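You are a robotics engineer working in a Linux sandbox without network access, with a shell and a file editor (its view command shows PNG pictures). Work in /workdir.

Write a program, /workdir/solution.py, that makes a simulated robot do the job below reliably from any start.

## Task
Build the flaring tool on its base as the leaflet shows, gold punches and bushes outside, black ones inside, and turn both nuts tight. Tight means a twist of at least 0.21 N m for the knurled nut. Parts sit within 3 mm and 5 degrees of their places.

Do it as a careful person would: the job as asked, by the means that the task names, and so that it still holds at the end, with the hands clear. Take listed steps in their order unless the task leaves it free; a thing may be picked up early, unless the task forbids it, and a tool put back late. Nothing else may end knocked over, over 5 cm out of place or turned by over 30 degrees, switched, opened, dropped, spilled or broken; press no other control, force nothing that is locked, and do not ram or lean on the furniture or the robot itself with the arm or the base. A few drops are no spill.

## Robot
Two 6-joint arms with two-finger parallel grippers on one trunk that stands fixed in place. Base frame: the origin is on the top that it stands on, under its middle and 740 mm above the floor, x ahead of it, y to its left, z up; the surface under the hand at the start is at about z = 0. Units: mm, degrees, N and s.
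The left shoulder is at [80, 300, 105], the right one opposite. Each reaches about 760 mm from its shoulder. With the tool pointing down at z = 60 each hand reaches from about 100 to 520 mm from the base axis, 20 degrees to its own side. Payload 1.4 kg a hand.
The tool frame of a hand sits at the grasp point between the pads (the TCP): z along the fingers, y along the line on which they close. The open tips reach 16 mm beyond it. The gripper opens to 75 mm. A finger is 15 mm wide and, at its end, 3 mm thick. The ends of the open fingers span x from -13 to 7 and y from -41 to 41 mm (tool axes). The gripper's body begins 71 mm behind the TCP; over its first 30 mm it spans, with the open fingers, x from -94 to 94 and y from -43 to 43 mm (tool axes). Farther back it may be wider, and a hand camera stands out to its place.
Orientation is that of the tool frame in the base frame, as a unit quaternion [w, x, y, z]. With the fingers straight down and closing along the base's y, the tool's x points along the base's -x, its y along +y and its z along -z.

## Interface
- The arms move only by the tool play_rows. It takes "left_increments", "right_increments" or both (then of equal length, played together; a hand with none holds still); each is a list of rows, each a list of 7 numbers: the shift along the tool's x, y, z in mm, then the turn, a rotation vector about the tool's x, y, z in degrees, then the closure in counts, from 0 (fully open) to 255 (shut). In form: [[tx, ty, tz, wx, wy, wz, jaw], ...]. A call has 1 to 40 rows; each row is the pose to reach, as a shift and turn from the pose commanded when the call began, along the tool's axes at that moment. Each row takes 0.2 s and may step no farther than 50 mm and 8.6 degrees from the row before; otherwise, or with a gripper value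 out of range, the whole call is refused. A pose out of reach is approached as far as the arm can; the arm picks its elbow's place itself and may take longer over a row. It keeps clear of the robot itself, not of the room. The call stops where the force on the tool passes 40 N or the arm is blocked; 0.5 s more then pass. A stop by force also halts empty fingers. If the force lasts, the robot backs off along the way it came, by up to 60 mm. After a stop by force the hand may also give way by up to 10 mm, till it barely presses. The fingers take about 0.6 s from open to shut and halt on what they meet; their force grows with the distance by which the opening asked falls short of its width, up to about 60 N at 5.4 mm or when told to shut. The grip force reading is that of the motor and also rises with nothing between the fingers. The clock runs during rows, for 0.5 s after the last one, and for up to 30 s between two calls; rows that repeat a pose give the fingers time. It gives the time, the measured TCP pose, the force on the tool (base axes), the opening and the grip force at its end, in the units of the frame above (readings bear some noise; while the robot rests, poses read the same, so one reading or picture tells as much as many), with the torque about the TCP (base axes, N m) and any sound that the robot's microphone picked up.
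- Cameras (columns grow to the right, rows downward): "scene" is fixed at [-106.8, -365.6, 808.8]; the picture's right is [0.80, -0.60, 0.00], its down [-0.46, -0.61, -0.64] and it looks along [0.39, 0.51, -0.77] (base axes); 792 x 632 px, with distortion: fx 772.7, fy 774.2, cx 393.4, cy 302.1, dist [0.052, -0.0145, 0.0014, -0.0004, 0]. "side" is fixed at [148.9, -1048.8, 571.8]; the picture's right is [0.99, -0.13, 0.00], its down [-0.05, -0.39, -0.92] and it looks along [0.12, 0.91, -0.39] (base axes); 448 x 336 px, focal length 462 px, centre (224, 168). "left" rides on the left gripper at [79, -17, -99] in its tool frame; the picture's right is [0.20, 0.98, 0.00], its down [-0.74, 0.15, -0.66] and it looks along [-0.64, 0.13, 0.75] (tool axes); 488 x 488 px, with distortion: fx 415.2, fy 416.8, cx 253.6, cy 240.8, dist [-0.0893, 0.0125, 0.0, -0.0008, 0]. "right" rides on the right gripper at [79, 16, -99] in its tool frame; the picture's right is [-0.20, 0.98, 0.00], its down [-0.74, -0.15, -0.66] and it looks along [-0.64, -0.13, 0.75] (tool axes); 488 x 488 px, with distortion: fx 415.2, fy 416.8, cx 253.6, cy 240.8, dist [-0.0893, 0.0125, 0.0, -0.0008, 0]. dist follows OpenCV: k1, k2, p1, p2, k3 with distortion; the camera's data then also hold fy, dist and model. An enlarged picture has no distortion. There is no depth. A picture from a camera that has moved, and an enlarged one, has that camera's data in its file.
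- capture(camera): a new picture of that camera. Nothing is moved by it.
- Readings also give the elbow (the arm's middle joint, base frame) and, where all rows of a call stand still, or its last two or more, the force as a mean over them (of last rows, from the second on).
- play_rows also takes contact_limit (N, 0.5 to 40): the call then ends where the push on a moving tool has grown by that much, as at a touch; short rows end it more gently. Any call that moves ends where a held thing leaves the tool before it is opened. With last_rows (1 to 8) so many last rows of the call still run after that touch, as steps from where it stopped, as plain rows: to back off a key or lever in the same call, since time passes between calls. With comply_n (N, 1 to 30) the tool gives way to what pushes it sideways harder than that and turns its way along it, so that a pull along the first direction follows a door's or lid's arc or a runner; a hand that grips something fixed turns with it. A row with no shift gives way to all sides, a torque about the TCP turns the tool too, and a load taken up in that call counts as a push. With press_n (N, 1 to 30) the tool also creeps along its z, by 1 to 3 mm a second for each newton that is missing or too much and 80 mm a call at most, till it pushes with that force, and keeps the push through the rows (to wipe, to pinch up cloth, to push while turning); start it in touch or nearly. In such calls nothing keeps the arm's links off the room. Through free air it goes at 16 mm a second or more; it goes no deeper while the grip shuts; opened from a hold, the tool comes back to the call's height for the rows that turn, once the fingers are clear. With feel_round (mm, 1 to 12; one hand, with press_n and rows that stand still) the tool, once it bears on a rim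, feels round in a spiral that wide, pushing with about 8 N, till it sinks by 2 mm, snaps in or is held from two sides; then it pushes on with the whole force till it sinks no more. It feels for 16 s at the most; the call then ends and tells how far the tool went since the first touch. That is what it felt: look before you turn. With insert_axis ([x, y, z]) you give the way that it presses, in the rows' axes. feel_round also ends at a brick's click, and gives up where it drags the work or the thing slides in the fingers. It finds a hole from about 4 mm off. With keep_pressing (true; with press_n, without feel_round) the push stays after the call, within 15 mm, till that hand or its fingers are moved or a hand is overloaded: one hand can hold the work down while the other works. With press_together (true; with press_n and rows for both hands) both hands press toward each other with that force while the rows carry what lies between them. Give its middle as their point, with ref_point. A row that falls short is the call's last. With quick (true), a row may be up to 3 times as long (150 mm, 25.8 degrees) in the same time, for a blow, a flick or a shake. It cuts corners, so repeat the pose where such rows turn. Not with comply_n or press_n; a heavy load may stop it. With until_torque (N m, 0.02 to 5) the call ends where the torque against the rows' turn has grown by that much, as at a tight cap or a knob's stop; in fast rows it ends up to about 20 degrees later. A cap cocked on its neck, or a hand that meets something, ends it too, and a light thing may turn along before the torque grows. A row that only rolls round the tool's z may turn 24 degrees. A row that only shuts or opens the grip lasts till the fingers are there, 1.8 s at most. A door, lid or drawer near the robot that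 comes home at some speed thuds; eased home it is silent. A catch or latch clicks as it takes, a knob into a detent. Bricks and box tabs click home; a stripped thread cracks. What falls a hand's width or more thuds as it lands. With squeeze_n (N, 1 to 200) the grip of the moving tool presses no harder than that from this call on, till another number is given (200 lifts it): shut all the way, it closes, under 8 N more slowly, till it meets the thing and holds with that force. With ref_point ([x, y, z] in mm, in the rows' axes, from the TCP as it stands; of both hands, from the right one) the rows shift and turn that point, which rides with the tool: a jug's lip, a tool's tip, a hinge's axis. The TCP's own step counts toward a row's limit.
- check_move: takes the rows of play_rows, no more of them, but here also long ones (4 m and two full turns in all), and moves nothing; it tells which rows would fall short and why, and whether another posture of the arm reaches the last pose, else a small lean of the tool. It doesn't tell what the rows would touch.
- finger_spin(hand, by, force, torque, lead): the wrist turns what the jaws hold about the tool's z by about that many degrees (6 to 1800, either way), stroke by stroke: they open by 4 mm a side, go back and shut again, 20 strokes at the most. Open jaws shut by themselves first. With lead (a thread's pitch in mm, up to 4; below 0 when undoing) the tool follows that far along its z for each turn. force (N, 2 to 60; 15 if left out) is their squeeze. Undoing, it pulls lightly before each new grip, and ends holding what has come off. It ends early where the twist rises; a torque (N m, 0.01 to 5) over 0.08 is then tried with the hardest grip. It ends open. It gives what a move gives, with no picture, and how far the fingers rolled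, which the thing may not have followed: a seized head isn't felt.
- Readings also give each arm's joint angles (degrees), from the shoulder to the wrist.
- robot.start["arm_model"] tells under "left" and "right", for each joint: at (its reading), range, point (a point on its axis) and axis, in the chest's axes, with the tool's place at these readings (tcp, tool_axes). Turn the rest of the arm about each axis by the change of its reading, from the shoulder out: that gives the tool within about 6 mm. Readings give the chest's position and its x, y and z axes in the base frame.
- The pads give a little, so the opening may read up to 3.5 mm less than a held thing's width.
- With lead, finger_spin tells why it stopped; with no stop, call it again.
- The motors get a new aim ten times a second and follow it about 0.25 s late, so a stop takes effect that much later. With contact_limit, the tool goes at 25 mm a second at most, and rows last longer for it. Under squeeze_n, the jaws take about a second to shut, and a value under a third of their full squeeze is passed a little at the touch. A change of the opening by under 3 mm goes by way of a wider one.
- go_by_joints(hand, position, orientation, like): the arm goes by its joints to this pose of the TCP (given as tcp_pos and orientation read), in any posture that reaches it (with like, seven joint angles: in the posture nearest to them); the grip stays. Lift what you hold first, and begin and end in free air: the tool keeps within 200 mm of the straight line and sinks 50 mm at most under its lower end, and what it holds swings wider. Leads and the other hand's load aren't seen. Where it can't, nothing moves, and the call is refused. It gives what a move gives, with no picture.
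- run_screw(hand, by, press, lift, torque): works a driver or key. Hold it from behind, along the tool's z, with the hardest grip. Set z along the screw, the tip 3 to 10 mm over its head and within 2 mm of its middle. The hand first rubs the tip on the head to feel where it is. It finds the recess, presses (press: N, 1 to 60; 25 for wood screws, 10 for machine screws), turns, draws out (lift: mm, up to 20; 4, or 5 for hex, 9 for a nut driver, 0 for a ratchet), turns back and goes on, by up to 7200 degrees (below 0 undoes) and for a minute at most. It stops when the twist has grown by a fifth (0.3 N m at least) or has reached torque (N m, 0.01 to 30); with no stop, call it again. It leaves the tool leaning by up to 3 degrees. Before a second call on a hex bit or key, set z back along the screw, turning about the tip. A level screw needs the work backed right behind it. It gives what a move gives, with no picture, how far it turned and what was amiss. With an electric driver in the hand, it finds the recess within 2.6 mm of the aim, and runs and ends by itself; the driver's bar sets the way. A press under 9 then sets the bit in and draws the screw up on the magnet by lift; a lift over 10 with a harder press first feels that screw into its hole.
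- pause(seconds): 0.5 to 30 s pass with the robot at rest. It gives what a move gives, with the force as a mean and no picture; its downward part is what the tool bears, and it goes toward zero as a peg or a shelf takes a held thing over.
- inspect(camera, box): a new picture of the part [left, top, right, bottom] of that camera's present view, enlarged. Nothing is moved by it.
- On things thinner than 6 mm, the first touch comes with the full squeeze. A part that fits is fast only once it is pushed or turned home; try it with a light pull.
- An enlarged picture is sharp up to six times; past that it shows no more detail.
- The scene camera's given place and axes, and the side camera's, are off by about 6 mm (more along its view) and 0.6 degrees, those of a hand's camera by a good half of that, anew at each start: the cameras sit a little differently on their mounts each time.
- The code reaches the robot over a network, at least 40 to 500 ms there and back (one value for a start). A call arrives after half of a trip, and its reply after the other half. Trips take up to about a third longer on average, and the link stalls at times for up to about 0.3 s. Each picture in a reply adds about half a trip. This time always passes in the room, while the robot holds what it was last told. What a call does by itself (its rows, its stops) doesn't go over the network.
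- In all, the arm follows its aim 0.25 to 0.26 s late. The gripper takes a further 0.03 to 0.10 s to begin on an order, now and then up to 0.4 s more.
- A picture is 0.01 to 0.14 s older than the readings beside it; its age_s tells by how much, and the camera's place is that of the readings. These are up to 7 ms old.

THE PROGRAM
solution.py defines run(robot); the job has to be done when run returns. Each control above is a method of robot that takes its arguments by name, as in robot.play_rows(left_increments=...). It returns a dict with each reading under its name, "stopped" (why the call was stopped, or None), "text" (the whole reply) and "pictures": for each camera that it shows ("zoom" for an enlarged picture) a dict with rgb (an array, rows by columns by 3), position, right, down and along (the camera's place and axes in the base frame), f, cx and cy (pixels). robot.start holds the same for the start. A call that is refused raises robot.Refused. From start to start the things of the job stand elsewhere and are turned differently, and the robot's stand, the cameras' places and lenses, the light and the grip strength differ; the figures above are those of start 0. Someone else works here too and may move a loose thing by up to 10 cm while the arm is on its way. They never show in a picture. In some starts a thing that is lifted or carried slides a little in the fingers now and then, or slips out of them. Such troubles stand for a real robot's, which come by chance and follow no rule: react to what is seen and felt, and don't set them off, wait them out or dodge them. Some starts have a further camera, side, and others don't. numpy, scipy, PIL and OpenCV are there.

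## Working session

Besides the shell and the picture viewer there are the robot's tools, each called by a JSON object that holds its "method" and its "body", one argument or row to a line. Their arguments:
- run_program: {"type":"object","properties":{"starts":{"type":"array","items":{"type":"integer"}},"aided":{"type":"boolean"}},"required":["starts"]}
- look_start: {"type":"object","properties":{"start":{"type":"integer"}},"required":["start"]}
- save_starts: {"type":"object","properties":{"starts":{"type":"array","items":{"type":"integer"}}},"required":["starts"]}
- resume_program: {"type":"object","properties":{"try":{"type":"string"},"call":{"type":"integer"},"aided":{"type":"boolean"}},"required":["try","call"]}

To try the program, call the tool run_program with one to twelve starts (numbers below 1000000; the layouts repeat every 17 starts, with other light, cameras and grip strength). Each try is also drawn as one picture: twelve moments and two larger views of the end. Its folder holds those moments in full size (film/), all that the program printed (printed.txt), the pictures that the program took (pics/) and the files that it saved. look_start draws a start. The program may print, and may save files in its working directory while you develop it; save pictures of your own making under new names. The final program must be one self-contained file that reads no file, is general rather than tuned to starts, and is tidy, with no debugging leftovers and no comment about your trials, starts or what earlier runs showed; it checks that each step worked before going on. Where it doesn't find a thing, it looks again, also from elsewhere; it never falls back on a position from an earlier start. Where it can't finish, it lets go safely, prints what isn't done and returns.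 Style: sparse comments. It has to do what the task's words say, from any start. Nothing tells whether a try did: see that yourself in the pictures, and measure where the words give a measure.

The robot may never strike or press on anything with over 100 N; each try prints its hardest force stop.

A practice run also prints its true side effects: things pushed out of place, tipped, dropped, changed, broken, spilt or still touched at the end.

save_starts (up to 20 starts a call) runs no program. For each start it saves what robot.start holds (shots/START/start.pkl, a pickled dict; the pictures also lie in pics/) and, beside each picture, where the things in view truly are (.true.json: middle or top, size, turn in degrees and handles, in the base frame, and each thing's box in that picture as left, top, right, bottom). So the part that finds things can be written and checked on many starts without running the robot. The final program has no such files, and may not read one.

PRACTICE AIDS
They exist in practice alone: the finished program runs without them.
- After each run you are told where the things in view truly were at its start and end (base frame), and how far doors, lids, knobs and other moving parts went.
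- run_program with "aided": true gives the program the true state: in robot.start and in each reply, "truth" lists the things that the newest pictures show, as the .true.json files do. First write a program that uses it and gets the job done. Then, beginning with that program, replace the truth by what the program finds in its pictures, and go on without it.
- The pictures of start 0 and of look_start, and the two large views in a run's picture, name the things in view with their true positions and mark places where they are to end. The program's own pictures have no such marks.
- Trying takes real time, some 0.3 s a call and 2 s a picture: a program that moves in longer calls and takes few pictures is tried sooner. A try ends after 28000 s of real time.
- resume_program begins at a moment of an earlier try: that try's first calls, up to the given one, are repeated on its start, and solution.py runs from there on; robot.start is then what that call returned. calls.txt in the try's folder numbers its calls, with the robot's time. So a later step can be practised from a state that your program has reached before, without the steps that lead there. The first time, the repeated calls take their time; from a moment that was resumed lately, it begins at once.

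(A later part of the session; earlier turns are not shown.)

View /workdir/viz/m1.png

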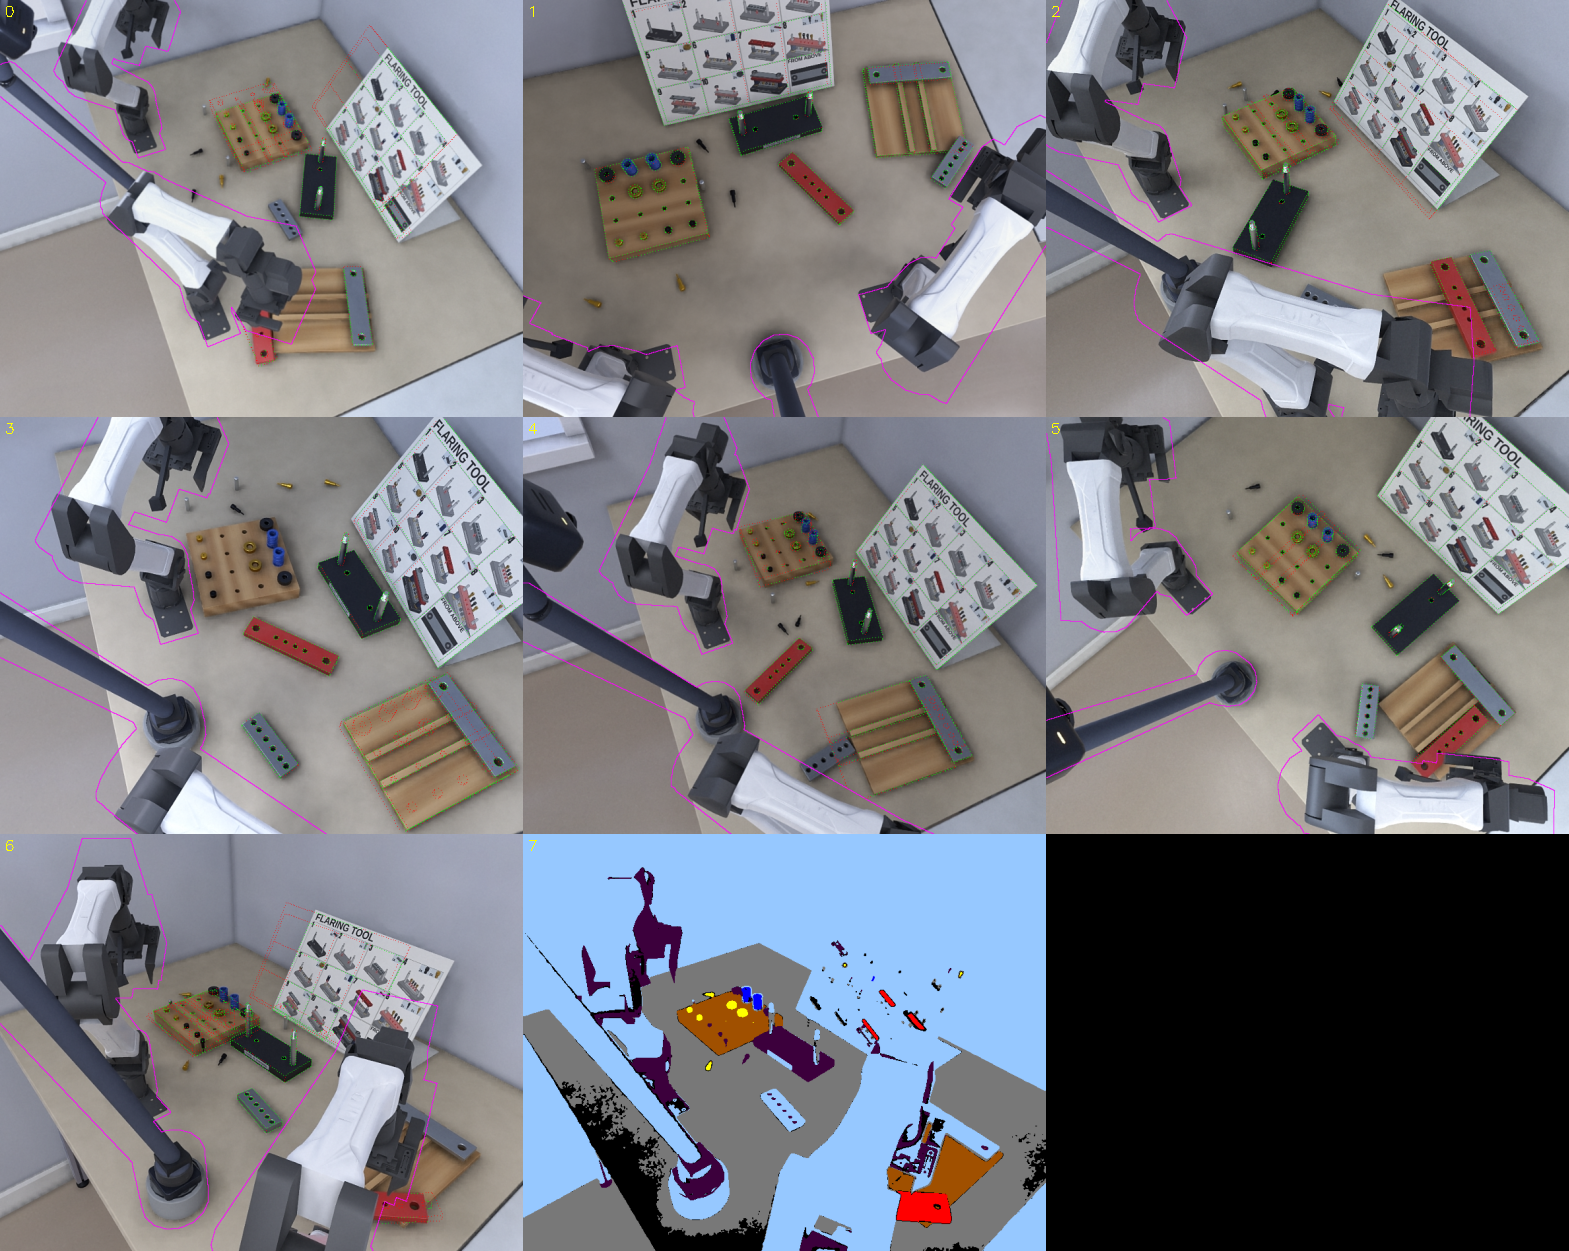

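```bash
cd /workdir && ls -la . src dev tools && wc -l src/*.py dev/*.py && nproc && free -g
```

```text
.:
total 48
drwxr-xr-x 10 agent agent 4096 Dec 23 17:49 .
drwxr-xr-x 22 root  root  4096 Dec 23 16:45 ..
drwxr-xr-x  3 agent agent 4096 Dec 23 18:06 dev
drwxr-xr-x  2 agent agent 4096 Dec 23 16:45 pics
drwxr-xr-x 28 agent agent 4096 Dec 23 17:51 runs
drwxr-xr-x 19 agent agent 4096 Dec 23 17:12 shots
-rw-r--r--  1 agent agent 2686 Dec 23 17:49 solution.py
drwxr-xr-x  3 agent agent 4096 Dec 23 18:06 src
drwxr-xr-x  3 agent agent 4096 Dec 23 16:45 start0
drwxr-xr-x  2 agent agent 4096 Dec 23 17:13 tools
drwxr-xr-x  2 agent agent 4096 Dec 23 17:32 viz

dev:
total 56
drwxr-xr-x  3 agent agent 4096 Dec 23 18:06 .
drwxr-xr-x 10 agent agent 4096 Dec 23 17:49 ..
drwxr-xr-x  2 agent agent 4096 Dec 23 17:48 __pycache__
-rw-r--r--  1 agent agent 2715 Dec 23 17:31 arm0.py
-rw-r--r--  1 agent agent 2495 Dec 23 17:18 common.py
-rw-r--r--  1 agent agent  690 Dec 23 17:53 draw.py
-rw-r--r--  1 agent agent 7035 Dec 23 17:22 edge0.py
-rw-r--r--  1 agent agent 1118 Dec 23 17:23 kin0.py
-rw-r--r--  1 agent agent  645 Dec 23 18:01 mkviews.py
-rw-r--r--  1 agent agent 1406 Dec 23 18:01 mock.py
-rw-r--r--  1 agent agent 2166 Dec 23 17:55 t_cal.py
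-rw-r--r--  1 agent agent 1968 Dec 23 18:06 t_find.py
-rw-r--r--  1 agent agent 1213 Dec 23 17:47 truth.py

src:
total 68
drwxr-xr-x  3 agent agent 4096 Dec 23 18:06 .
drwxr-xr-x 10 agent agent 4096 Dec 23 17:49 ..
drwxr-xr-x  2 agent agent 4096 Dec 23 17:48 __pycache__
-rw-r--r--  1 agent agent 4346 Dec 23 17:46 a_geo.py
-rw-r--r--  1 agent agent 6282 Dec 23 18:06 b_shapes.py
-rw-r--r--  1 agent agent 8896 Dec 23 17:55 c_vision.py
-rw-r--r--  1 agent agent 9868 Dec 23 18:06 d_arm.py
-rw-r--r--  1 agent agent 3048 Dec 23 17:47 e_paths.py
-rw-r--r--  1 agent agent 3914 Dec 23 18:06 f_calib.py
-rw-r--r--  1 agent agent 7754 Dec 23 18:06 g_find.py

tools:
total 12
drwxr-xr-x  2 agent agent 4096 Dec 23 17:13 .
drwxr-xr-x 10 agent agent 4096 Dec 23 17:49 ..
-rw-r--r--  1 agent agent  803 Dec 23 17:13 montage.py
  143 src/a_geo.py
  122 src/b_shapes.py
  191 src/c_vision.py
  220 src/d_arm.py
   70 src/e_paths.py
   86 src/f_calib.py
  154 src/g_find.py
   40 dev/arm0.py
   50 dev/common.py
   15 dev/draw.py
  115 dev/edge0.py
   19 dev/kin0.py
   15 dev/mkviews.py
   25 dev/mock.py
   35 dev/t_cal.py
   29 dev/t_find.py
   21 dev/truth.py
 1350 total
2
               total        used        free      shared  buff/cache   available
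Mem:               3           0           3           0           0           3
Swap:              0           0           0
```

```bash
cd /workdir && cat src/a_geo.py src/b_shapes.py
```

```text
import itertools

import cv2
import numpy as np
from numpy.linalg import inv, norm
from scipy.spatial.transform import Rotation


# ---------------------------------------------------------------- geometry (mm, degrees)

def shift(x=0.0, y=0.0, z=0.0):
    x, y, z = np.broadcast_arrays(x, y, z)
    T = np.tile(np.eye(4), x.shape + (1, 1))
    T[..., 0, 3], T[..., 1, 3], T[..., 2, 3] = x, y, z
    return T


def turn(axis, angle):
    a = np.radians(angle)
    i, j = (axis + 1) % 3, (axis + 2) % 3
    T = np.tile(np.eye(4), np.shape(a) + (1, 1))
    T[..., i, i] = T[..., j, j] = np.cos(a)
    T[..., j, i], T[..., i, j] = np.sin(a), -np.sin(a)
    return T


def frame(R, p):
    T = np.eye(4)
    T[:3, :3], T[:3, 3] = R, p
    return T


def flat(x, y, z, yaw):
    return shift(x, y, z) @ turn(2, yaw)


def from_twist(v):
    return frame(Rotation.from_rotvec(v[3:], degrees=True).as_matrix(), v[:3])


def twist(T):
    return np.concatenate([T[..., :3, 3], Rotation.from_matrix(T[..., :3, :3]).as_rotvec(degrees=True)], -1)


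def apply(T, P):
    return np.asarray(P, float) @ np.swapaxes(T[..., :3, :3], -1, -2) + (
        T[..., None, :3, 3] if T.ndim > 2 else T[:3, 3])


def unit(v):
    return v / np.maximum(norm(v, axis=-1, keepdims=True), 1e-12)


def heading(v):
    return np.degrees(np.arctan2(v[..., 1], v[..., 0]))


def angle(a, b):
    return np.degrees(np.arccos(np.clip((unit(a) * unit(b)).sum(-1), -1, 1)))


def wrap(a, period=360):
    return (a + period / 2) % period - period / 2


def grid(*axes):
    return np.array(list(itertools.product(*axes)), float).T


def along(a, b):
    """A frame midway between two points whose z runs from the first to the second."""
    z = unit(b - a)
    x = unit(np.cross(z, np.eye(3)[np.argmin(abs(z))]))
    return frame(np.stack([x, np.cross(z, x), z], 1), (a + b) / 2)


UP = np.array([0.0, 0.0, 1.0])
DOWN = turn(1, 180)


class Solid:
    """A box, or a cylinder about its z axis."""

    def __init__(self, T, half, rounded=False):
        self.T, self.half, self.rounded = T, np.array(half, float), rounded
        self.extent = abs(T[:3, :3]) @ self.half

    def moved(self, T):
        return Solid(T @ self.T, self.half, self.rounded)

    def local(self, P):
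        return (P - self.T[:3, 3]) @ self.T[:3, :3]

    def distance(self, P):
        L = self.local(P)
        d = abs(L) - self.half
        if self.rounded:
            d = np.stack([np.hypot(L[..., 0], L[..., 1]) - self.half[0], d[..., 2]], -1)
        return norm(np.maximum(d, 0), axis=-1) + np.minimum(d.max(-1), 0)

    def blocks(self, P, eye, shrink=0.0):
        o = self.local(P)
        d = self.local(eye) - o
        d = np.where(abs(d) < 1e-9, 1e-9, d)
        half = self.half - shrink
        a, b = (-half - o) / d, (half - o) / d
        near, far = np.minimum(a, b).max(-1), np.maximum(a, b).min(-1)
        if self.rounded:
            dd = (d[..., :2] ** 2).sum(-1)
            mid = -(o[..., :2] * d[..., :2]).sum(-1) / dd
            w = np.sqrt(np.maximum(mid ** 2 - ((o[..., :2] ** 2).sum(-1) - half[0] ** 2) / dd, 0))
            near, far = np.maximum(near, mid - w), np.minimum(far, mid + w)
        return np.maximum(near, 0) < np.minimum(far, 1)

    def corners(self):
        if self.rounded:
            a, z = grid(np.arange(16) * np.pi / 8, (-1, 1))
            return apply(self.T, np.stack([np.cos(a), np.sin(a), z], 1) * self.half)
        return apply(self.T, grid((-1, 1), (-1, 1), (-1, 1)).T * self.half)


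def box(lo, hi):
    lo, hi = np.array(lo, float), np.array(hi, float)
    return Solid(shift(*(lo + hi) / 2), (hi - lo) / 2)


def rod(a, b, r):
    a, b = np.array(a, float), np.array(b, float)
    return Solid(along(a, b), (r, r, norm(b - a) / 2), True)


def clearance(P, radii, solids, cap=12.0):
    """Least gap between each set of spheres P[i] and the solids or the table."""
    gap = np.minimum((P[..., 2] - radii).min(-1), cap)
    reach = radii.max() + cap
    lo, hi = P.min(1) - reach, P.max(1) + reach
    for s in solids:
        c = s.T[:3, 3]
        rows = np.flatnonzero(((c + s.extent > lo) & (c - s.extent < hi)).all(1) & (gap > -1))
        if len(rows):
            i, j = np.nonzero(P[rows, :, 2] < c[2] + s.extent[2] + radii + cap)
            np.minimum.at(gap, rows[i], s.distance(P[rows[i], j]) - radii[j])
    return gap
from a_geo import *


# ---------------------------------------------------------------- the parts

class Shape:
    """Boxes, turned bodies (x, y, profile of radius and height), holes (x, y, z, radius, chamfer), printed lines."""

    def __init__(self, name, colour, boxes=(), turned=(), holes=(), lines=(), pitch=0.25):
        self.name, self.colour, self.pitch = name, colour, pitch
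        self.solids = [box(lo, hi) for lo, hi in boxes]
        self.barrels, self.profile = [], None
        edges = []
        for lo, hi in boxes:
            for k, si, sj in itertools.product(range(3), (0, 1), (0, 1)):
                i, j = (k + 1) % 3, (k + 2) % 3
                t = np.arange(lo[k] + 1, hi[k] - 1, pitch)
                P = np.zeros((len(t), 3))
                P[:, k], P[:, i], P[:, j] = t, (lo, hi)[si][i], (lo, hi)[sj][j]
                e = np.eye(3)
                edges.append(np.stack(np.broadcast_arrays(P, e[k], e[i] * (2 * si - 1), e[j] * (2 * sj - 1)), 1))
        for x, y, profile in turned:
            self.profile = p = np.array(profile, float)
            d = unit(np.diff(p, axis=0))
            for k in range(1, len(p) - 1):
                if d[k - 1, 0] * d[k, 1] > d[k - 1, 1] * d[k, 0]:
                    edges.append(self.circle(x, y, *p[k], (d[k - 1, 1], -d[k - 1, 0]), (d[k, 1], -d[k, 0])))
                else:
                    edges.append(self.circle(x, y, *p[k], *[(1, 0)] * 2))
            for k in range(1, len(p) - 2):
                (r, z0), (r1, z1) = p[k], p[k + 1]
                if r == r1 and z1 - z0 > 2:
                    self.barrels.append((x, y, r, z0, z1))
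                    self.solids.append(rod((x, y, max(z0 - 1, p[k - 1, 1])), (x, y, min(z1 + 1, p[k + 2, 1])), r))
        for x, y, z, r, chamfer in holes:
            edges.append(self.circle(x, y, r + chamfer, z, (0, 1), (0, 1)))
            if chamfer:
                edges.append(self.circle(x, y, r, z - chamfer, (-0.6, 0.8), (-0.6, 0.8)))
        for a, b in np.array(lines, float):
            P = np.linspace(a, b, int(norm(b - a) / pitch))
            edges.append(np.stack(np.broadcast_arrays(P, unit(b - a), UP, UP), 1))
        self.edges = np.concatenate(edges)
        self.hull = np.concatenate([s.corners() for s in self.solids])
        self.lo, self.hi = self.hull.min(0), self.hull.max(0)
        self.round = not boxes

    def circle(self, x, y, r, z, *normals):
        a = np.arange(0, 2 * np.pi, self.pitch / r)
        e = np.stack([np.cos(a), np.sin(a), 0 * a], 1)
        return np.stack([e * r + (x, y, z), np.cross(UP, e)] + [e * u + UP * v for u, v in normals], 1)

    def outline(self, eye, spacing):
        """Points and tangents of the edges that face an eye."""
        E = self.edges[::max(1, round(spacing / self.pitch))]
        sight = unit(eye - E[:, 0])
        E = E[((E[:, 2:] * sight[:, None]).sum(-1) > 0.03).any(1)]
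        P, tangent = [E[:, 0]], [E[:, 1]]
        for x, y, r, z0, z1 in self.barrels:
            far, z = np.hypot(eye[0] - x, eye[1] - y), np.arange(z0 + 0.5, z1 - 0.3, spacing)
            for a in np.arctan2(eye[1] - y, eye[0] - x) + np.arccos(min(r / far, 1)) * np.array([-1, 1]):
                P.append(np.stack(np.broadcast_arrays(x + r * np.cos(a), y + r * np.sin(a), z), 1))
                tangent.append(np.tile(UP, (len(z), 1)))
        return np.concatenate(P), np.concatenate(tangent)


def steps(*parts):
    """The profile of stacked cylinders, each (radius, bottom, top, lower chamfer, upper chamfer)."""
    p = [(0, parts[0][1])]
    for r, z0, z1, c0, c1 in parts:
        p += [(r - c0, z0)] * bool(c0) + [(r, z0 + c0), (r, z1 - c1)] + [(r - c1, z1)] * bool(c1)
    return p + [(0, parts[-1][2])]


def pin(name, colour, parts, bore=()):
    return Shape(name, colour, turned=[(0, 0, steps(*parts))], holes=[(0, 0, parts[-1][2], *bore)] if bore else [])


def plate(name, colour, size, holes, turned=()):
    x, y, z = size
    return Shape(name, colour, [((-x / 2, -y / 2, 0), (x / 2, y / 2, z))], turned,
                 [(s * u, 0, z, r, 0.9) for u, r in holes for s in (-1, 1)], pitch=0.5)


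POST, PIN, OUTER, INNER, POST_TOP = 80, 50, 33, 11, 117
BASE = plate("base", "black", (200, 90, 20), [(PIN, 5.15)],
             [(s * POST, 0, steps((7, 20, 100, 0, 1.5), (5, 100, POST_TOP, 0, 0.8))) for s in (-1, 1)])
DIE_PLATE = plate("die plate", "steel", (120, 40, 14), [(PIN, 5.15), (OUTER, 5.15), (INNER, 5.15)])
PUNCH_PLATE = plate("punch plate", "red", (196, 44, 14), [(POST, 7.3), (OUTER, 4.15), (INNER, 4.15)])
BACKING_PLATE = plate("backing plate", "steel", (196, 44, 8), [(POST, 7.3)])
DOWEL = pin("dowel", "steel", [(5, 0, 40, 1, 1)])
COLLAR = pin("collar", "gold", [(14, 0, 10, 0, 0)], (7.25, 0.8))
SPRING = pin("spring", "blue", [(12.5, 0, 38, 0, 0)], (7.5, 0))
NUT = pin("nut", "black", [(16, 0, 12, 0, 0)], (5, 0))
BUSH = {c: pin(c + " bush", c, [(5, 0, 13, 0.8, 0), (7, 13, 23, 0, 0)]) for c in ("gold", "black")}
PUNCH = {c: pin(c + " punch", c, [(1.5, 0, 12, 0, 0), (4, 12, 30, 0, 0), (6, 30, 40, 0, 0)]) for c in ("gold", "black")}
BOARD = Shape("board", "wood", [((-104, -104, 0), (104, 104, 35))], pitch=0.5,
              holes=[(-26, y, 35, 4.2, 0.9) for y in (-78, -26, 26, 78)] + [(26, y, 35, 5.2, 0.9) for y in (-78, 78)])
BOARD_STOCK = ([(BUSH["gold" if y > 0 else "black"], -78, y, 22) for y in (-78, -26, 26, 78)]
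               + [(shape, x, s * y, 35) for shape, x, y in ((COLLAR, 26, 26), (SPRING, 78, 26), (NUT, 78, 78))
                  for s in (-1, 1)])
RACK = Shape("rack", "wood", [((-118, -105, 0), (118, 105, 11))] + [((-118, y - 6, 11), (118, y + 6, 22)) for y in (-25, 25)],
             pitch=0.5)
LEAFLET = Shape("leaflet", "paper", [((0, -209, -2), (298, 209, 0))], pitch=1.0,
                lines=[((8, y, 0), (268, y, 0)) for y in (-199, -100, 0, 100, 199)]
                + [((x, -199, 0), (x, 199, 0)) for x in (8, 95, 182, 268)])
LEAFLET_SLANT = turn(1, -60.5)


class Thing:
    def __init__(self, shape, T):
        self.shape, self.T = shape, T

    @property
    def centre(self):
        return apply(self.T, (self.shape.lo + self.shape.hi) / 2)

    def solids(self):
        return [s.moved(self.T) for s in self.shape.solids]


def solids_of(things):
    return [s for t in things for s in t.solids()]
```

```bash
cd /workdir && cat src/c_vision.py src/d_arm.py
```

```text
from b_shapes import *


# ---------------------------------------------------------------- pictures and model fitting

def camera_pose(picture):
    u, _, vt = np.linalg.svd(np.array([picture["right"], picture["down"], picture["along"]], float).T)
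    return frame(u @ vt, picture["position"])


class View:
    def __init__(self, picture, T=None):
        self.T = camera_pose(picture) if T is None else T
        self.f = np.array([picture["f"], picture.get("fy", picture["f"])])
        self.c = np.array([picture["cx"], picture["cy"]])
        self.dist = picture.get("dist")
        self.rgb = np.asarray(picture["rgb"], np.uint8)
        self.size = np.array(self.rgb.shape[1::-1])
        self.tone = cv2.GaussianBlur(16 * np.sqrt(self.rgb.astype(np.float32) + 8), (0, 0), 0.7)
        self.mask = np.zeros(self.rgb.shape[:2], np.uint8)

    @property
    def eye(self):
        return self.T[:3, 3]

    def lens(self, x):
        if self.dist is not None:
            k1, k2, p1, p2, k3 = self.dist
            a, b = x[..., 0], x[..., 1]
            r = a * a + b * b
            k = 1 + np.minimum(r, 1.5) * (k1 + np.minimum(r, 1.5) * (k2 + r * k3))
            x = np.stack([a * k + 2 * p1 * a * b + p2 * (r + 2 * a * a),
                          b * k + 2 * p2 * a * b + p1 * (r + 2 * b * b)], -1)
        return x * self.f + self.c

    def project(self, P):
        X = (P - self.eye) @ self.T[:3, :3]
        return self.lens(np.clip(X[..., :2] / np.maximum(X[..., 2:], 1), -6, 6))

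    def ray(self, uv):
        x = (uv - self.c) / self.f
        for _ in range(6):
            x = x - (self.lens(x) - uv) / self.f
        return unit(np.concatenate([x, np.ones_like(x[..., :1])], -1) @ self.T[:3, :3].T)

    def ground(self, uv, z=0.0):
        d = self.ray(uv)
        return self.eye + d * (z - self.eye[2]) / np.minimum(d[..., 2:], -0.02)

    def scale(self, point):
        return self.f[0] / norm(point - self.eye)

    def shows(self, uv, border=3):
        ok = ((uv > border) & (uv < self.size - 1 - border)).all(-1)
        ok[ok] = self.mask[uv[ok, 1].astype(int), uv[ok, 0].astype(int)] == 0
        return ok

    def paint(self, hulls, canvas=None):
        """The silhouette of convex bodies, each given by its corners."""
        canvas = np.zeros_like(self.mask) if canvas is None else canvas
        for H in hulls:
            H = H[(H - self.eye) @ self.T[:3, 2] > 8]
            if len(H) > 2:
                cv2.fillConvexPoly(canvas, cv2.convexHull(np.int32(self.project(H) * 4)), 1, shift=2)
        return canvas

    def profiles(self, uv, n, reach):
        s = np.arange(-reach - 1, reach + 1.01, 0.5)
        total = 0
        for side in (-1.5, 0, 1.5):
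            at = np.float32(uv[:, None] + s[:, None] * n[:, None] + side * (n[:, None, ::-1] * (1, -1)))
            total = total + cv2.remap(self.tone, at[..., 0], at[..., 1], cv2.INTER_LINEAR,
                                      borderMode=cv2.BORDER_REPLICATE) / 3
        return s[1:-1], np.sqrt(((total[:, 2:] - total[:, :-2]) ** 2).mean(2))

    def edge_peaks(self, uv, n, reach):
        s, g = self.profiles(uv, n, np.ceil(reach) + 1)
        left, mid, right = g[:, :-2], g[:, 1:-1], g[:, 2:]
        peak = (mid >= left) & (mid > right) & (mid > 2)
        offset = s[1:-1] + 0.25 * (left - right) / np.minimum(left - 2 * mid + right, -1e-6)
        return np.where(peak, offset, 0), np.where(peak, mid / (mid + 6), 0)


def hidden(P, eye, solids, shrink=0.0):
    out = np.zeros(len(P), bool)
    if len(P):
        sight = unit(P - eye)
        axis = unit(sight.mean(0))
        cone = angle(sight, axis).max()
        for s in solids:
            to = s.T[:3, 3] - eye
            if angle(to, axis) < cone + 90 * norm(s.half) / norm(to):
                out |= s.blocks(P, eye, shrink)
    return out


def visible_edges(view, things, others=(), pixels=4.0):
    spacing = pixels / view.scale(things[0].centre)
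    P, tangent = [], []
    for t in things:
        p, d = t.shape.outline(apply(inv(t.T), view.eye), spacing)
        P.append(apply(t.T, p))
        tangent.append(d @ t.T[:3, :3].T)
    P, tangent = np.concatenate(P), np.concatenate(tangent)
    ok = view.shows(view.project(P))
    P, tangent = P[ok], tangent[ok]
    ok = ~hidden(P + unit(view.eye - P) * 1.2, view.eye, solids_of(things) + list(others), 0.3)
    P, tangent = P[ok], tangent[ok]
    uv = view.project(P)
    return P, uv, unit(view.project(P + 0.05 * tangent) - uv)[:, ::-1] * (-1, 1)


def best_shift(view, uv, n, reach):
    """The shift of the picture, within reach, that lays most of these edges on edges."""
    if not hasattr(view, "fields"):
        tone = cv2.GaussianBlur(view.tone, (0, 0), 1.2)
        gx, gy = cv2.Sobel(tone, -1, 1, 0) / 8, cv2.Sobel(tone, -1, 0, 1) / 8
        xx, xy, yy = (gx * gx).mean(2), (gx * gy).mean(2), (gy * gy).mean(2)
        view.fields = [np.float32((xx * c * c + 2 * xy * c * s + yy * s * s) / (xx + yy + 6)) ** 2
                       for c, s in zip(np.cos(np.arange(8) * np.pi / 8), np.sin(np.arange(8) * np.pi / 8))]
    votes = np.zeros((2 * reach + 1,) * 2, np.float32)
    bins = np.round(heading(n) / 22.5).astype(int) % 8
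    for k, field in enumerate(view.fields):
        field = np.pad(field, reach, constant_values=0.05)
        for u, v in np.round(uv[bins == k]).astype(int):
            votes += field[v:v + 2 * reach + 1, u:u + 2 * reach + 1]
    return votes.max(), np.array(np.unravel_index(votes.argmax(), votes.shape))[::-1] - reach


class Fit:
    """Lays the edges of a rigid group of things on the edges in some views.

    sigma holds the prior spread of shift and turn along the given axes; reach is how far (mm) the
    edges may be off. With search (mm), a coarse pass first shifts them, from the best of some tries.
    """

    def __init__(self, views, things, sigma, others=(), axes=np.eye(3), reach=3.0, search=0.0, tries=(np.zeros(6),)):
        self.pivot = F = frame(axes, things[0].centre)
        prior = np.diag(1 / np.square(sigma, dtype=float))
        x, self.info, self.support, self.count, self.marks = np.zeros(6), np.zeros((6, 6)), 0.0, 0, []
        if search:
            x = self.coarse(views[0], things, others, search, tries, sigma)
        for shrink in (1, 0.6, 0.35, 0.2, 0.1, 0):
            D = F @ from_twist(x) @ inv(F)
            group = [Thing(t.shape, D @ t.T) for t in things]
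            data = []
            for view in views:
                P, uv, n = visible_edges(view, group, others)
                if len(P):
                    width = max(reach * shrink * view.scale(F[:3, 3]), 1.3, 0.2 * view.scale(F[:3, 3]))
                    data.append((view, apply(inv(D @ F), P), uv, n, width, *view.edge_peaks(uv, n, width)))
            if not data:
                break
            for _ in range(3):
                self.info, pull, self.marks = np.zeros((6, 6)), np.zeros(6), []
                for view, P, uv, n, width, offset, strength in data:
                    at = [(view.project(apply(F @ from_twist(x + d), P)) * n).sum(1)
                          for d in np.eye(7, 6, -1) * 0.01]
                    J = (np.array(at[1:]) - at[0]).T / 0.01
                    error = offset - (at[0] - (uv * n).sum(1))[:, None]
                    like = strength * np.exp(-2 * (error / width) ** 2)
                    pick = np.arange(len(P)), like.argmax(1)
                    weight = like[pick] / (4 + width ** 2 / 2)
                    self.info += (J.T * weight) @ J
                    pull += J.T @ (weight * error[pick])
                    self.marks.append((view, uv, like[pick]))
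                x = x + np.linalg.solve(self.info + prior, pull - prior @ x)
        if self.marks:
            like = np.concatenate([m[2] for m in self.marks])
            self.support, self.count = (like > 0.15).mean(), len(like)
        self.move = F @ from_twist(x) @ inv(F)
        self.T = self.move @ things[0].T
        self.spread = np.sqrt(np.diag(inv(self.info + prior)))

    def coarse(self, view, things, others, search, tries, sigma):
        F, C = self.pivot, np.square(sigma[:3], dtype=float)
        best = (0, np.zeros(6))
        for x in tries:
            D = F @ from_twist(x) @ inv(F)
            P, uv, n = visible_edges(view, [Thing(t.shape, D @ t.T) for t in things], others, 5)
            if len(P) > 5:
                centre = P.mean(0)
                votes, d = best_shift(view, uv, n, int(search * view.scale(centre)) + 1)
                J = (view.project(centre + F[:3, :3].T) - view.project(centre)).T
                move = C * (J.T @ np.linalg.solve(J * C @ J.T + 0.01 * np.eye(2), d))
                best = max(best, (votes / len(P), x + np.r_[move, 0, 0, 0]), key=lambda b: b[0])
        return best[1]


def spins(axis, most):
    return [np.r_[0, 0, 0, a * unit(axis)] for a in np.linspace(-most, most, 1 + 2 * int(most / 1.5))]
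from c_vision import *


# ---------------------------------------------------------------- the arms

JOINT_LO, JOINT_HI = np.array([-100, -70, 18, -86, -80, -116]), np.array([100, 110, 165, 86.5, 80, 116])
SHOULDER, UPPER_ARM, FOREARM, CRANK, WRIST, TOOL = 20.1, 263.7, 252.1, 13.73, 73.4, (44.0, 0.0, 166.3)
TIP, FULL_OPEN = 16.0, 75.0
# Sections of a finger: z, least x, thickness.
FINGER = np.array([(16, -5, 2.8), (6, -14.5, 4.8), (-10, -29, 7.6), (-25, -43, 14), (-42, -63, 21),
                   (-51, -93, 26), (-62, -93, 26)])
FINGER_FRONT = 5.5


def finger_spheres():
    rows = []
    for z in (15.6, 12, 6, 0, -8, -16, -25, -34, -42, -51, -60):
        back, thick = (np.interp(-z, -FINGER[:, 0], FINGER[:, k]) for k in (1, 2))
        margin = 0.4 + (15.6 - z) * 0.05
        for x in np.linspace(back, FINGER_FRONT, int((FINGER_FRONT - back) / (4 + margin * 2)) + 2):
            rows += [(x, y, z, margin) for y in np.linspace(margin * 0.8, thick, 2 + int(thick / 13))]
    return np.array(rows)


def body_spheres(side):
    rows = [(x, y, -73, 14) for x in np.linspace(-83, -3, 8) for y in np.linspace(-34, 34, 7)]
    rows += [(-44, 0, z, 36) for z in (-105, -130)] + [(-44, y, -166, 42) for y in (-15, 15)]
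    rows += [(87, -18 * side, -107, 21)] + [(x, -0.2 * x * side, -120, 14) for x in (0, 20, 40, 60, 75)]
    return np.array(rows, float)


FINGER_SPHERES = finger_spheres()
LINK_SPHERES = {1: [(0, 0, z, 52) for z in (60, 130, 200, 264)],
                2: [(-60, 0, z, 50) for z in (30, 90, 150, 200, 245)] + [(0, 0, 0, 52)],
                3: [(0, 0, 30, 42), (-45, 0, 73, 42), (45, 0, 73, 42)]}


class Trouble(Exception):
    """A step that did not work and may be tried again."""


def chain(q):
    """The frames of the links and of the tool, seen from the arm's own base."""
    q = np.moveaxis(np.asarray(q, float), -1, 0)
    crank = np.radians(CRANK)
    L = [turn(2, q[0]) @ shift(x=SHOULDER)]
    L.append(L[0] @ turn(1, q[1]))
    L.append(L[1] @ shift(z=UPPER_ARM) @ turn(1, q[2]))
    L.append(L[2] @ shift(-FOREARM * np.sin(crank), 0, FOREARM * np.cos(crank)) @ turn(1, q[3]))
    L.append(L[3] @ shift(z=WRIST) @ turn(0, q[4]))
    return L + [L[4] @ turn(2, q[5]) @ shift(*TOOL)]


def unchain(T):
    W = T[..., :3, 3] - T[..., :3, :3] @ TOOL
    yaw = heading(W)
    R = turn(2, -yaw) @ T
    pitch = np.arctan2(R[..., 0, 2], R[..., 2, 2]) % (2 * np.pi)
    r = np.hypot(W[..., 0], W[..., 1]) - SHOULDER - WRIST * np.sin(pitch)
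    z = W[..., 2] - WRIST * np.cos(pitch)
    bent = np.arccos(np.clip((r * r + z * z - UPPER_ARM ** 2 - FOREARM ** 2) / (2 * UPPER_ARM * FOREARM), -1, 1))
    q1 = np.degrees(np.arctan2(r, z) - np.arctan2(FOREARM * np.sin(bent), UPPER_ARM + FOREARM * np.cos(bent)))
    q2 = np.degrees(bent) + CRANK
    return np.stack([yaw, q1, q2, np.degrees(pitch) - q1 - q2, -np.degrees(np.arcsin(R[..., 1, 2].clip(-1, 1))),
                     np.degrees(np.arctan2(R[..., 1, 0], R[..., 1, 1]))], -1)


class Arm:
    """Joint angles and poses are true ones, but for aim and read, which are as the motors count them.

    errors: six joint offsets, four sags, shift and turn of the camera, tilt and shift of the base.
    """

    def __init__(self, robot, name):
        self.robot, self.name, self.side = robot, name, 1 if name == "left" else -1
        self.axis = np.array([60.0, 300.0 * self.side, 105.0])
        self.jaw, self.load = 0, None
        self.take(robot.start)
        self.aim = self.read
        self.given_mount = inv(shift(*self.axis) @ chain(self.read)[-1]) @ camera_pose(robot.start["pictures"][name])
        self.errors = np.zeros(21)
        self.body = body_spheres(self.side)

    def take(self, reply):
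        self.reply = reply
        R = Rotation.from_quat(np.roll(reply[self.name + "_orientation"], -1)).as_matrix()
        self.read = unchain(frame(R, reply[self.name + "_tcp_pos"] - self.axis))

    @property
    def width(self):
        return self.reply[self.name + "_width"]

    @property
    def mount(self):
        about_tips = shift(z=TIP) @ from_twist(np.r_[0, 0, 0, self.errors[13:16]]) @ shift(z=-TIP)
        return about_tips @ shift(*self.errors[10:13]) @ self.given_mount

    @property
    def stand(self):
        return from_twist(np.r_[self.axis + self.errors[18:], self.errors[16:18], 0])

    @property
    def q(self):
        return self.read + self.bend(self.read)

    @property
    def pose(self):
        return self.links(self.q)[-1]

    def links(self, q):
        stand = self.stand
        return [stand @ T for T in chain(q)]

    def solve(self, T):
        return unchain(inv(self.stand) @ T)

    def slack(self, q):
        """Degrees left to the nearest joint limit."""
        q = q - self.errors[:6] - np.r_[0, self.errors[6:10], 0] * (0, 8, 4, 0, 0, 0)
        return np.minimum(q - JOINT_LO, JOINT_HI - q).min(-1)

    def gravity(self, q):
        L = chain(q)
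        at = [T[..., :3, 3] for T in L]
        masses = [(1.4, (at[1] + at[2]) / 2), (1.0, (at[2] + at[3]) / 2), (0.8, (at[3] + at[4]) / 2),
                  (0.8, at[4] + 70 * L[5][..., :3, 2])]
        return np.stack([sum(m * (np.cross(p - at[j], -0.00981 * UP) * L[j][..., :3, int(j < 4)]).sum(-1)
                             for m, p in masses[j - 1:]) for j in range(1, 5)], -1)

    def bend(self, q):
        """True less read joint angles: an offset and a sag under the arm's weight."""
        out = np.zeros(np.shape(q)) + self.errors[:6]
        out[..., 1:5] += self.errors[6:10] * self.gravity(q)
        return out

    def as_read(self, q):
        return q - self.bend(q - self.bend(q))

    def hand_spheres(self, width):
        half = FINGER_SPHERES + (0, width / 2, 0, 0)
        return np.concatenate([half, half * (1, -1, 1, 1), self.body])

    def hand_hulls(self, T):
        hulls = [apply(T, grid((-94, 8), (-46, 46), (-68, -85)).T)]
        for sign, (a, b) in itertools.product((-1, 1), zip(FINGER, FINGER[1:])):
            hulls.append(apply(T, [(x, sign * (self.width / 2 + y), z) for z, back, thick in (a, b)
                                   for x in (back, FINGER_FRONT) for y in (0, thick)]))
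        return hulls

    def solids(self):
        L = self.links(self.q)
        at = [T[:3, 3] for T in L]
        knee = apply(L[2], (-60, 0, 0))
        return [rod(self.axis * (1, 1, 0), self.axis + 40 * UP, 58), rod(at[1], apply(L[1], (0, 0, 310)), 52),
                rod(knee - 40 * L[2][:3, 2], at[3] + 35 * L[2][:3, 2], 52),
                box((-88, -45, -35), (88, 45, 110)).moved(L[3]),
                box((-96, -66, -170), (10, 66, -20)).moved(L[5]), box((-45, -50, -25), (9, 50, 17)).moved(L[5]),
                box((0, -34, -130), (104, 34, -90)).moved(L[5])]

    def gaps(self, q, solids, width, load=None):
        """Clearance of the arm, with what it holds, at each row of joint angles."""
        L = self.links(q)
        S = self.hand_spheres(width) if load is None else np.concatenate([self.hand_spheres(width), load])
        P = [apply(L[5], S[:, :3])] + [apply(L[k], np.array(v)[:, :3]) for k, v in LINK_SPHERES.items()]
        radii = np.concatenate([S[:, 3]] + [np.array(v)[:, 3] for v in LINK_SPHERES.values()])
        return clearance(np.concatenate(P, 1), radii, solids)

    def play(self, aims, **options):
        """Sends rows; returns why the arm stopped, if it did."""
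        for first in range(0, len(aims), 40):
            part = np.array(aims[first:first + 40])
            rows = twist(inv(chain(self.aim)[-1]) @ chain(part)[-1]).round(3).tolist()
            self.take(self.robot.play_rows(**{self.name + "_increments": [r + [self.jaw] for r in rows]}, **options))
            if self.reply["stopped"]:
                self.aim = self.read
                return self.reply["stopped"]
            self.aim = part[-1]
        return None

    def follow(self, path, step=44.0, hold=1, **options):
        """Goes through waypoints in joint space, easing in and out."""
        path = np.concatenate([[self.aim], self.as_read(np.array(path))])

        def between(t):
            return np.stack([np.interp(t, np.arange(len(path)), q) for q in path.T], -1)

        at = np.linspace(0, len(path) - 1, 1 + max(60, 3 * len(path)))
        T = chain(between(at))[-1]
        d = twist(inv(T[:-1]) @ T[1:])
        rows = np.r_[0, np.cumsum(np.maximum(norm(d[:, :3], axis=1) / step, norm(d[:, 3:], axis=1) / 7.6) + 1e-9)]
        n = int(rows[-1] + 0.95) + 1
        pace = np.minimum(1, 0.55 * np.minimum(np.arange(1, n + 1), np.arange(n, 0, -1)))
        aims = between(np.interp(np.cumsum(pace) / pace.sum() * rows[-1], rows, at))
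        return self.play(list(aims) + [aims[-1]] * hold, **options)

    def line(self, T, start=None):
        start = self.pose if start is None else start
        d = twist(inv(start) @ T)
        n = int(max(norm(d[:3]) / 10, norm(d[3:]) / 4)) + 1
        return self.solve(np.array([start @ from_twist(d * (k + 1) / n) for k in range(n)]))

    def set_jaws(self, width, **options):
        self.jaw = int(round(255 * (1 - np.clip(width / FULL_OPEN, 0, 1))))
        return self.play([self.aim], **options)

    def look(self, box=None):
        if box is None:
            picture = self.robot.capture(camera=self.name)["pictures"][self.name]
        else:
            picture = self.robot.inspect(camera=self.name, box=[int(v) for v in box])["pictures"]["zoom"]
        return self.view_of(picture)

    def view_of(self, picture):
        self.read = unchain(shift(*-self.axis) @ camera_pose(picture) @ inv(self.given_mount))
        tool = self.pose
        view = View(picture, tool @ self.mount)
        view.arm, view.read, view.tool = self, self.read, tool
        view.mask = cv2.dilate(view.paint(self.hand_hulls(tool)), np.ones((3, 3)),
                               iterations=int(1 + view.f[0] / 200))
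        return view
```

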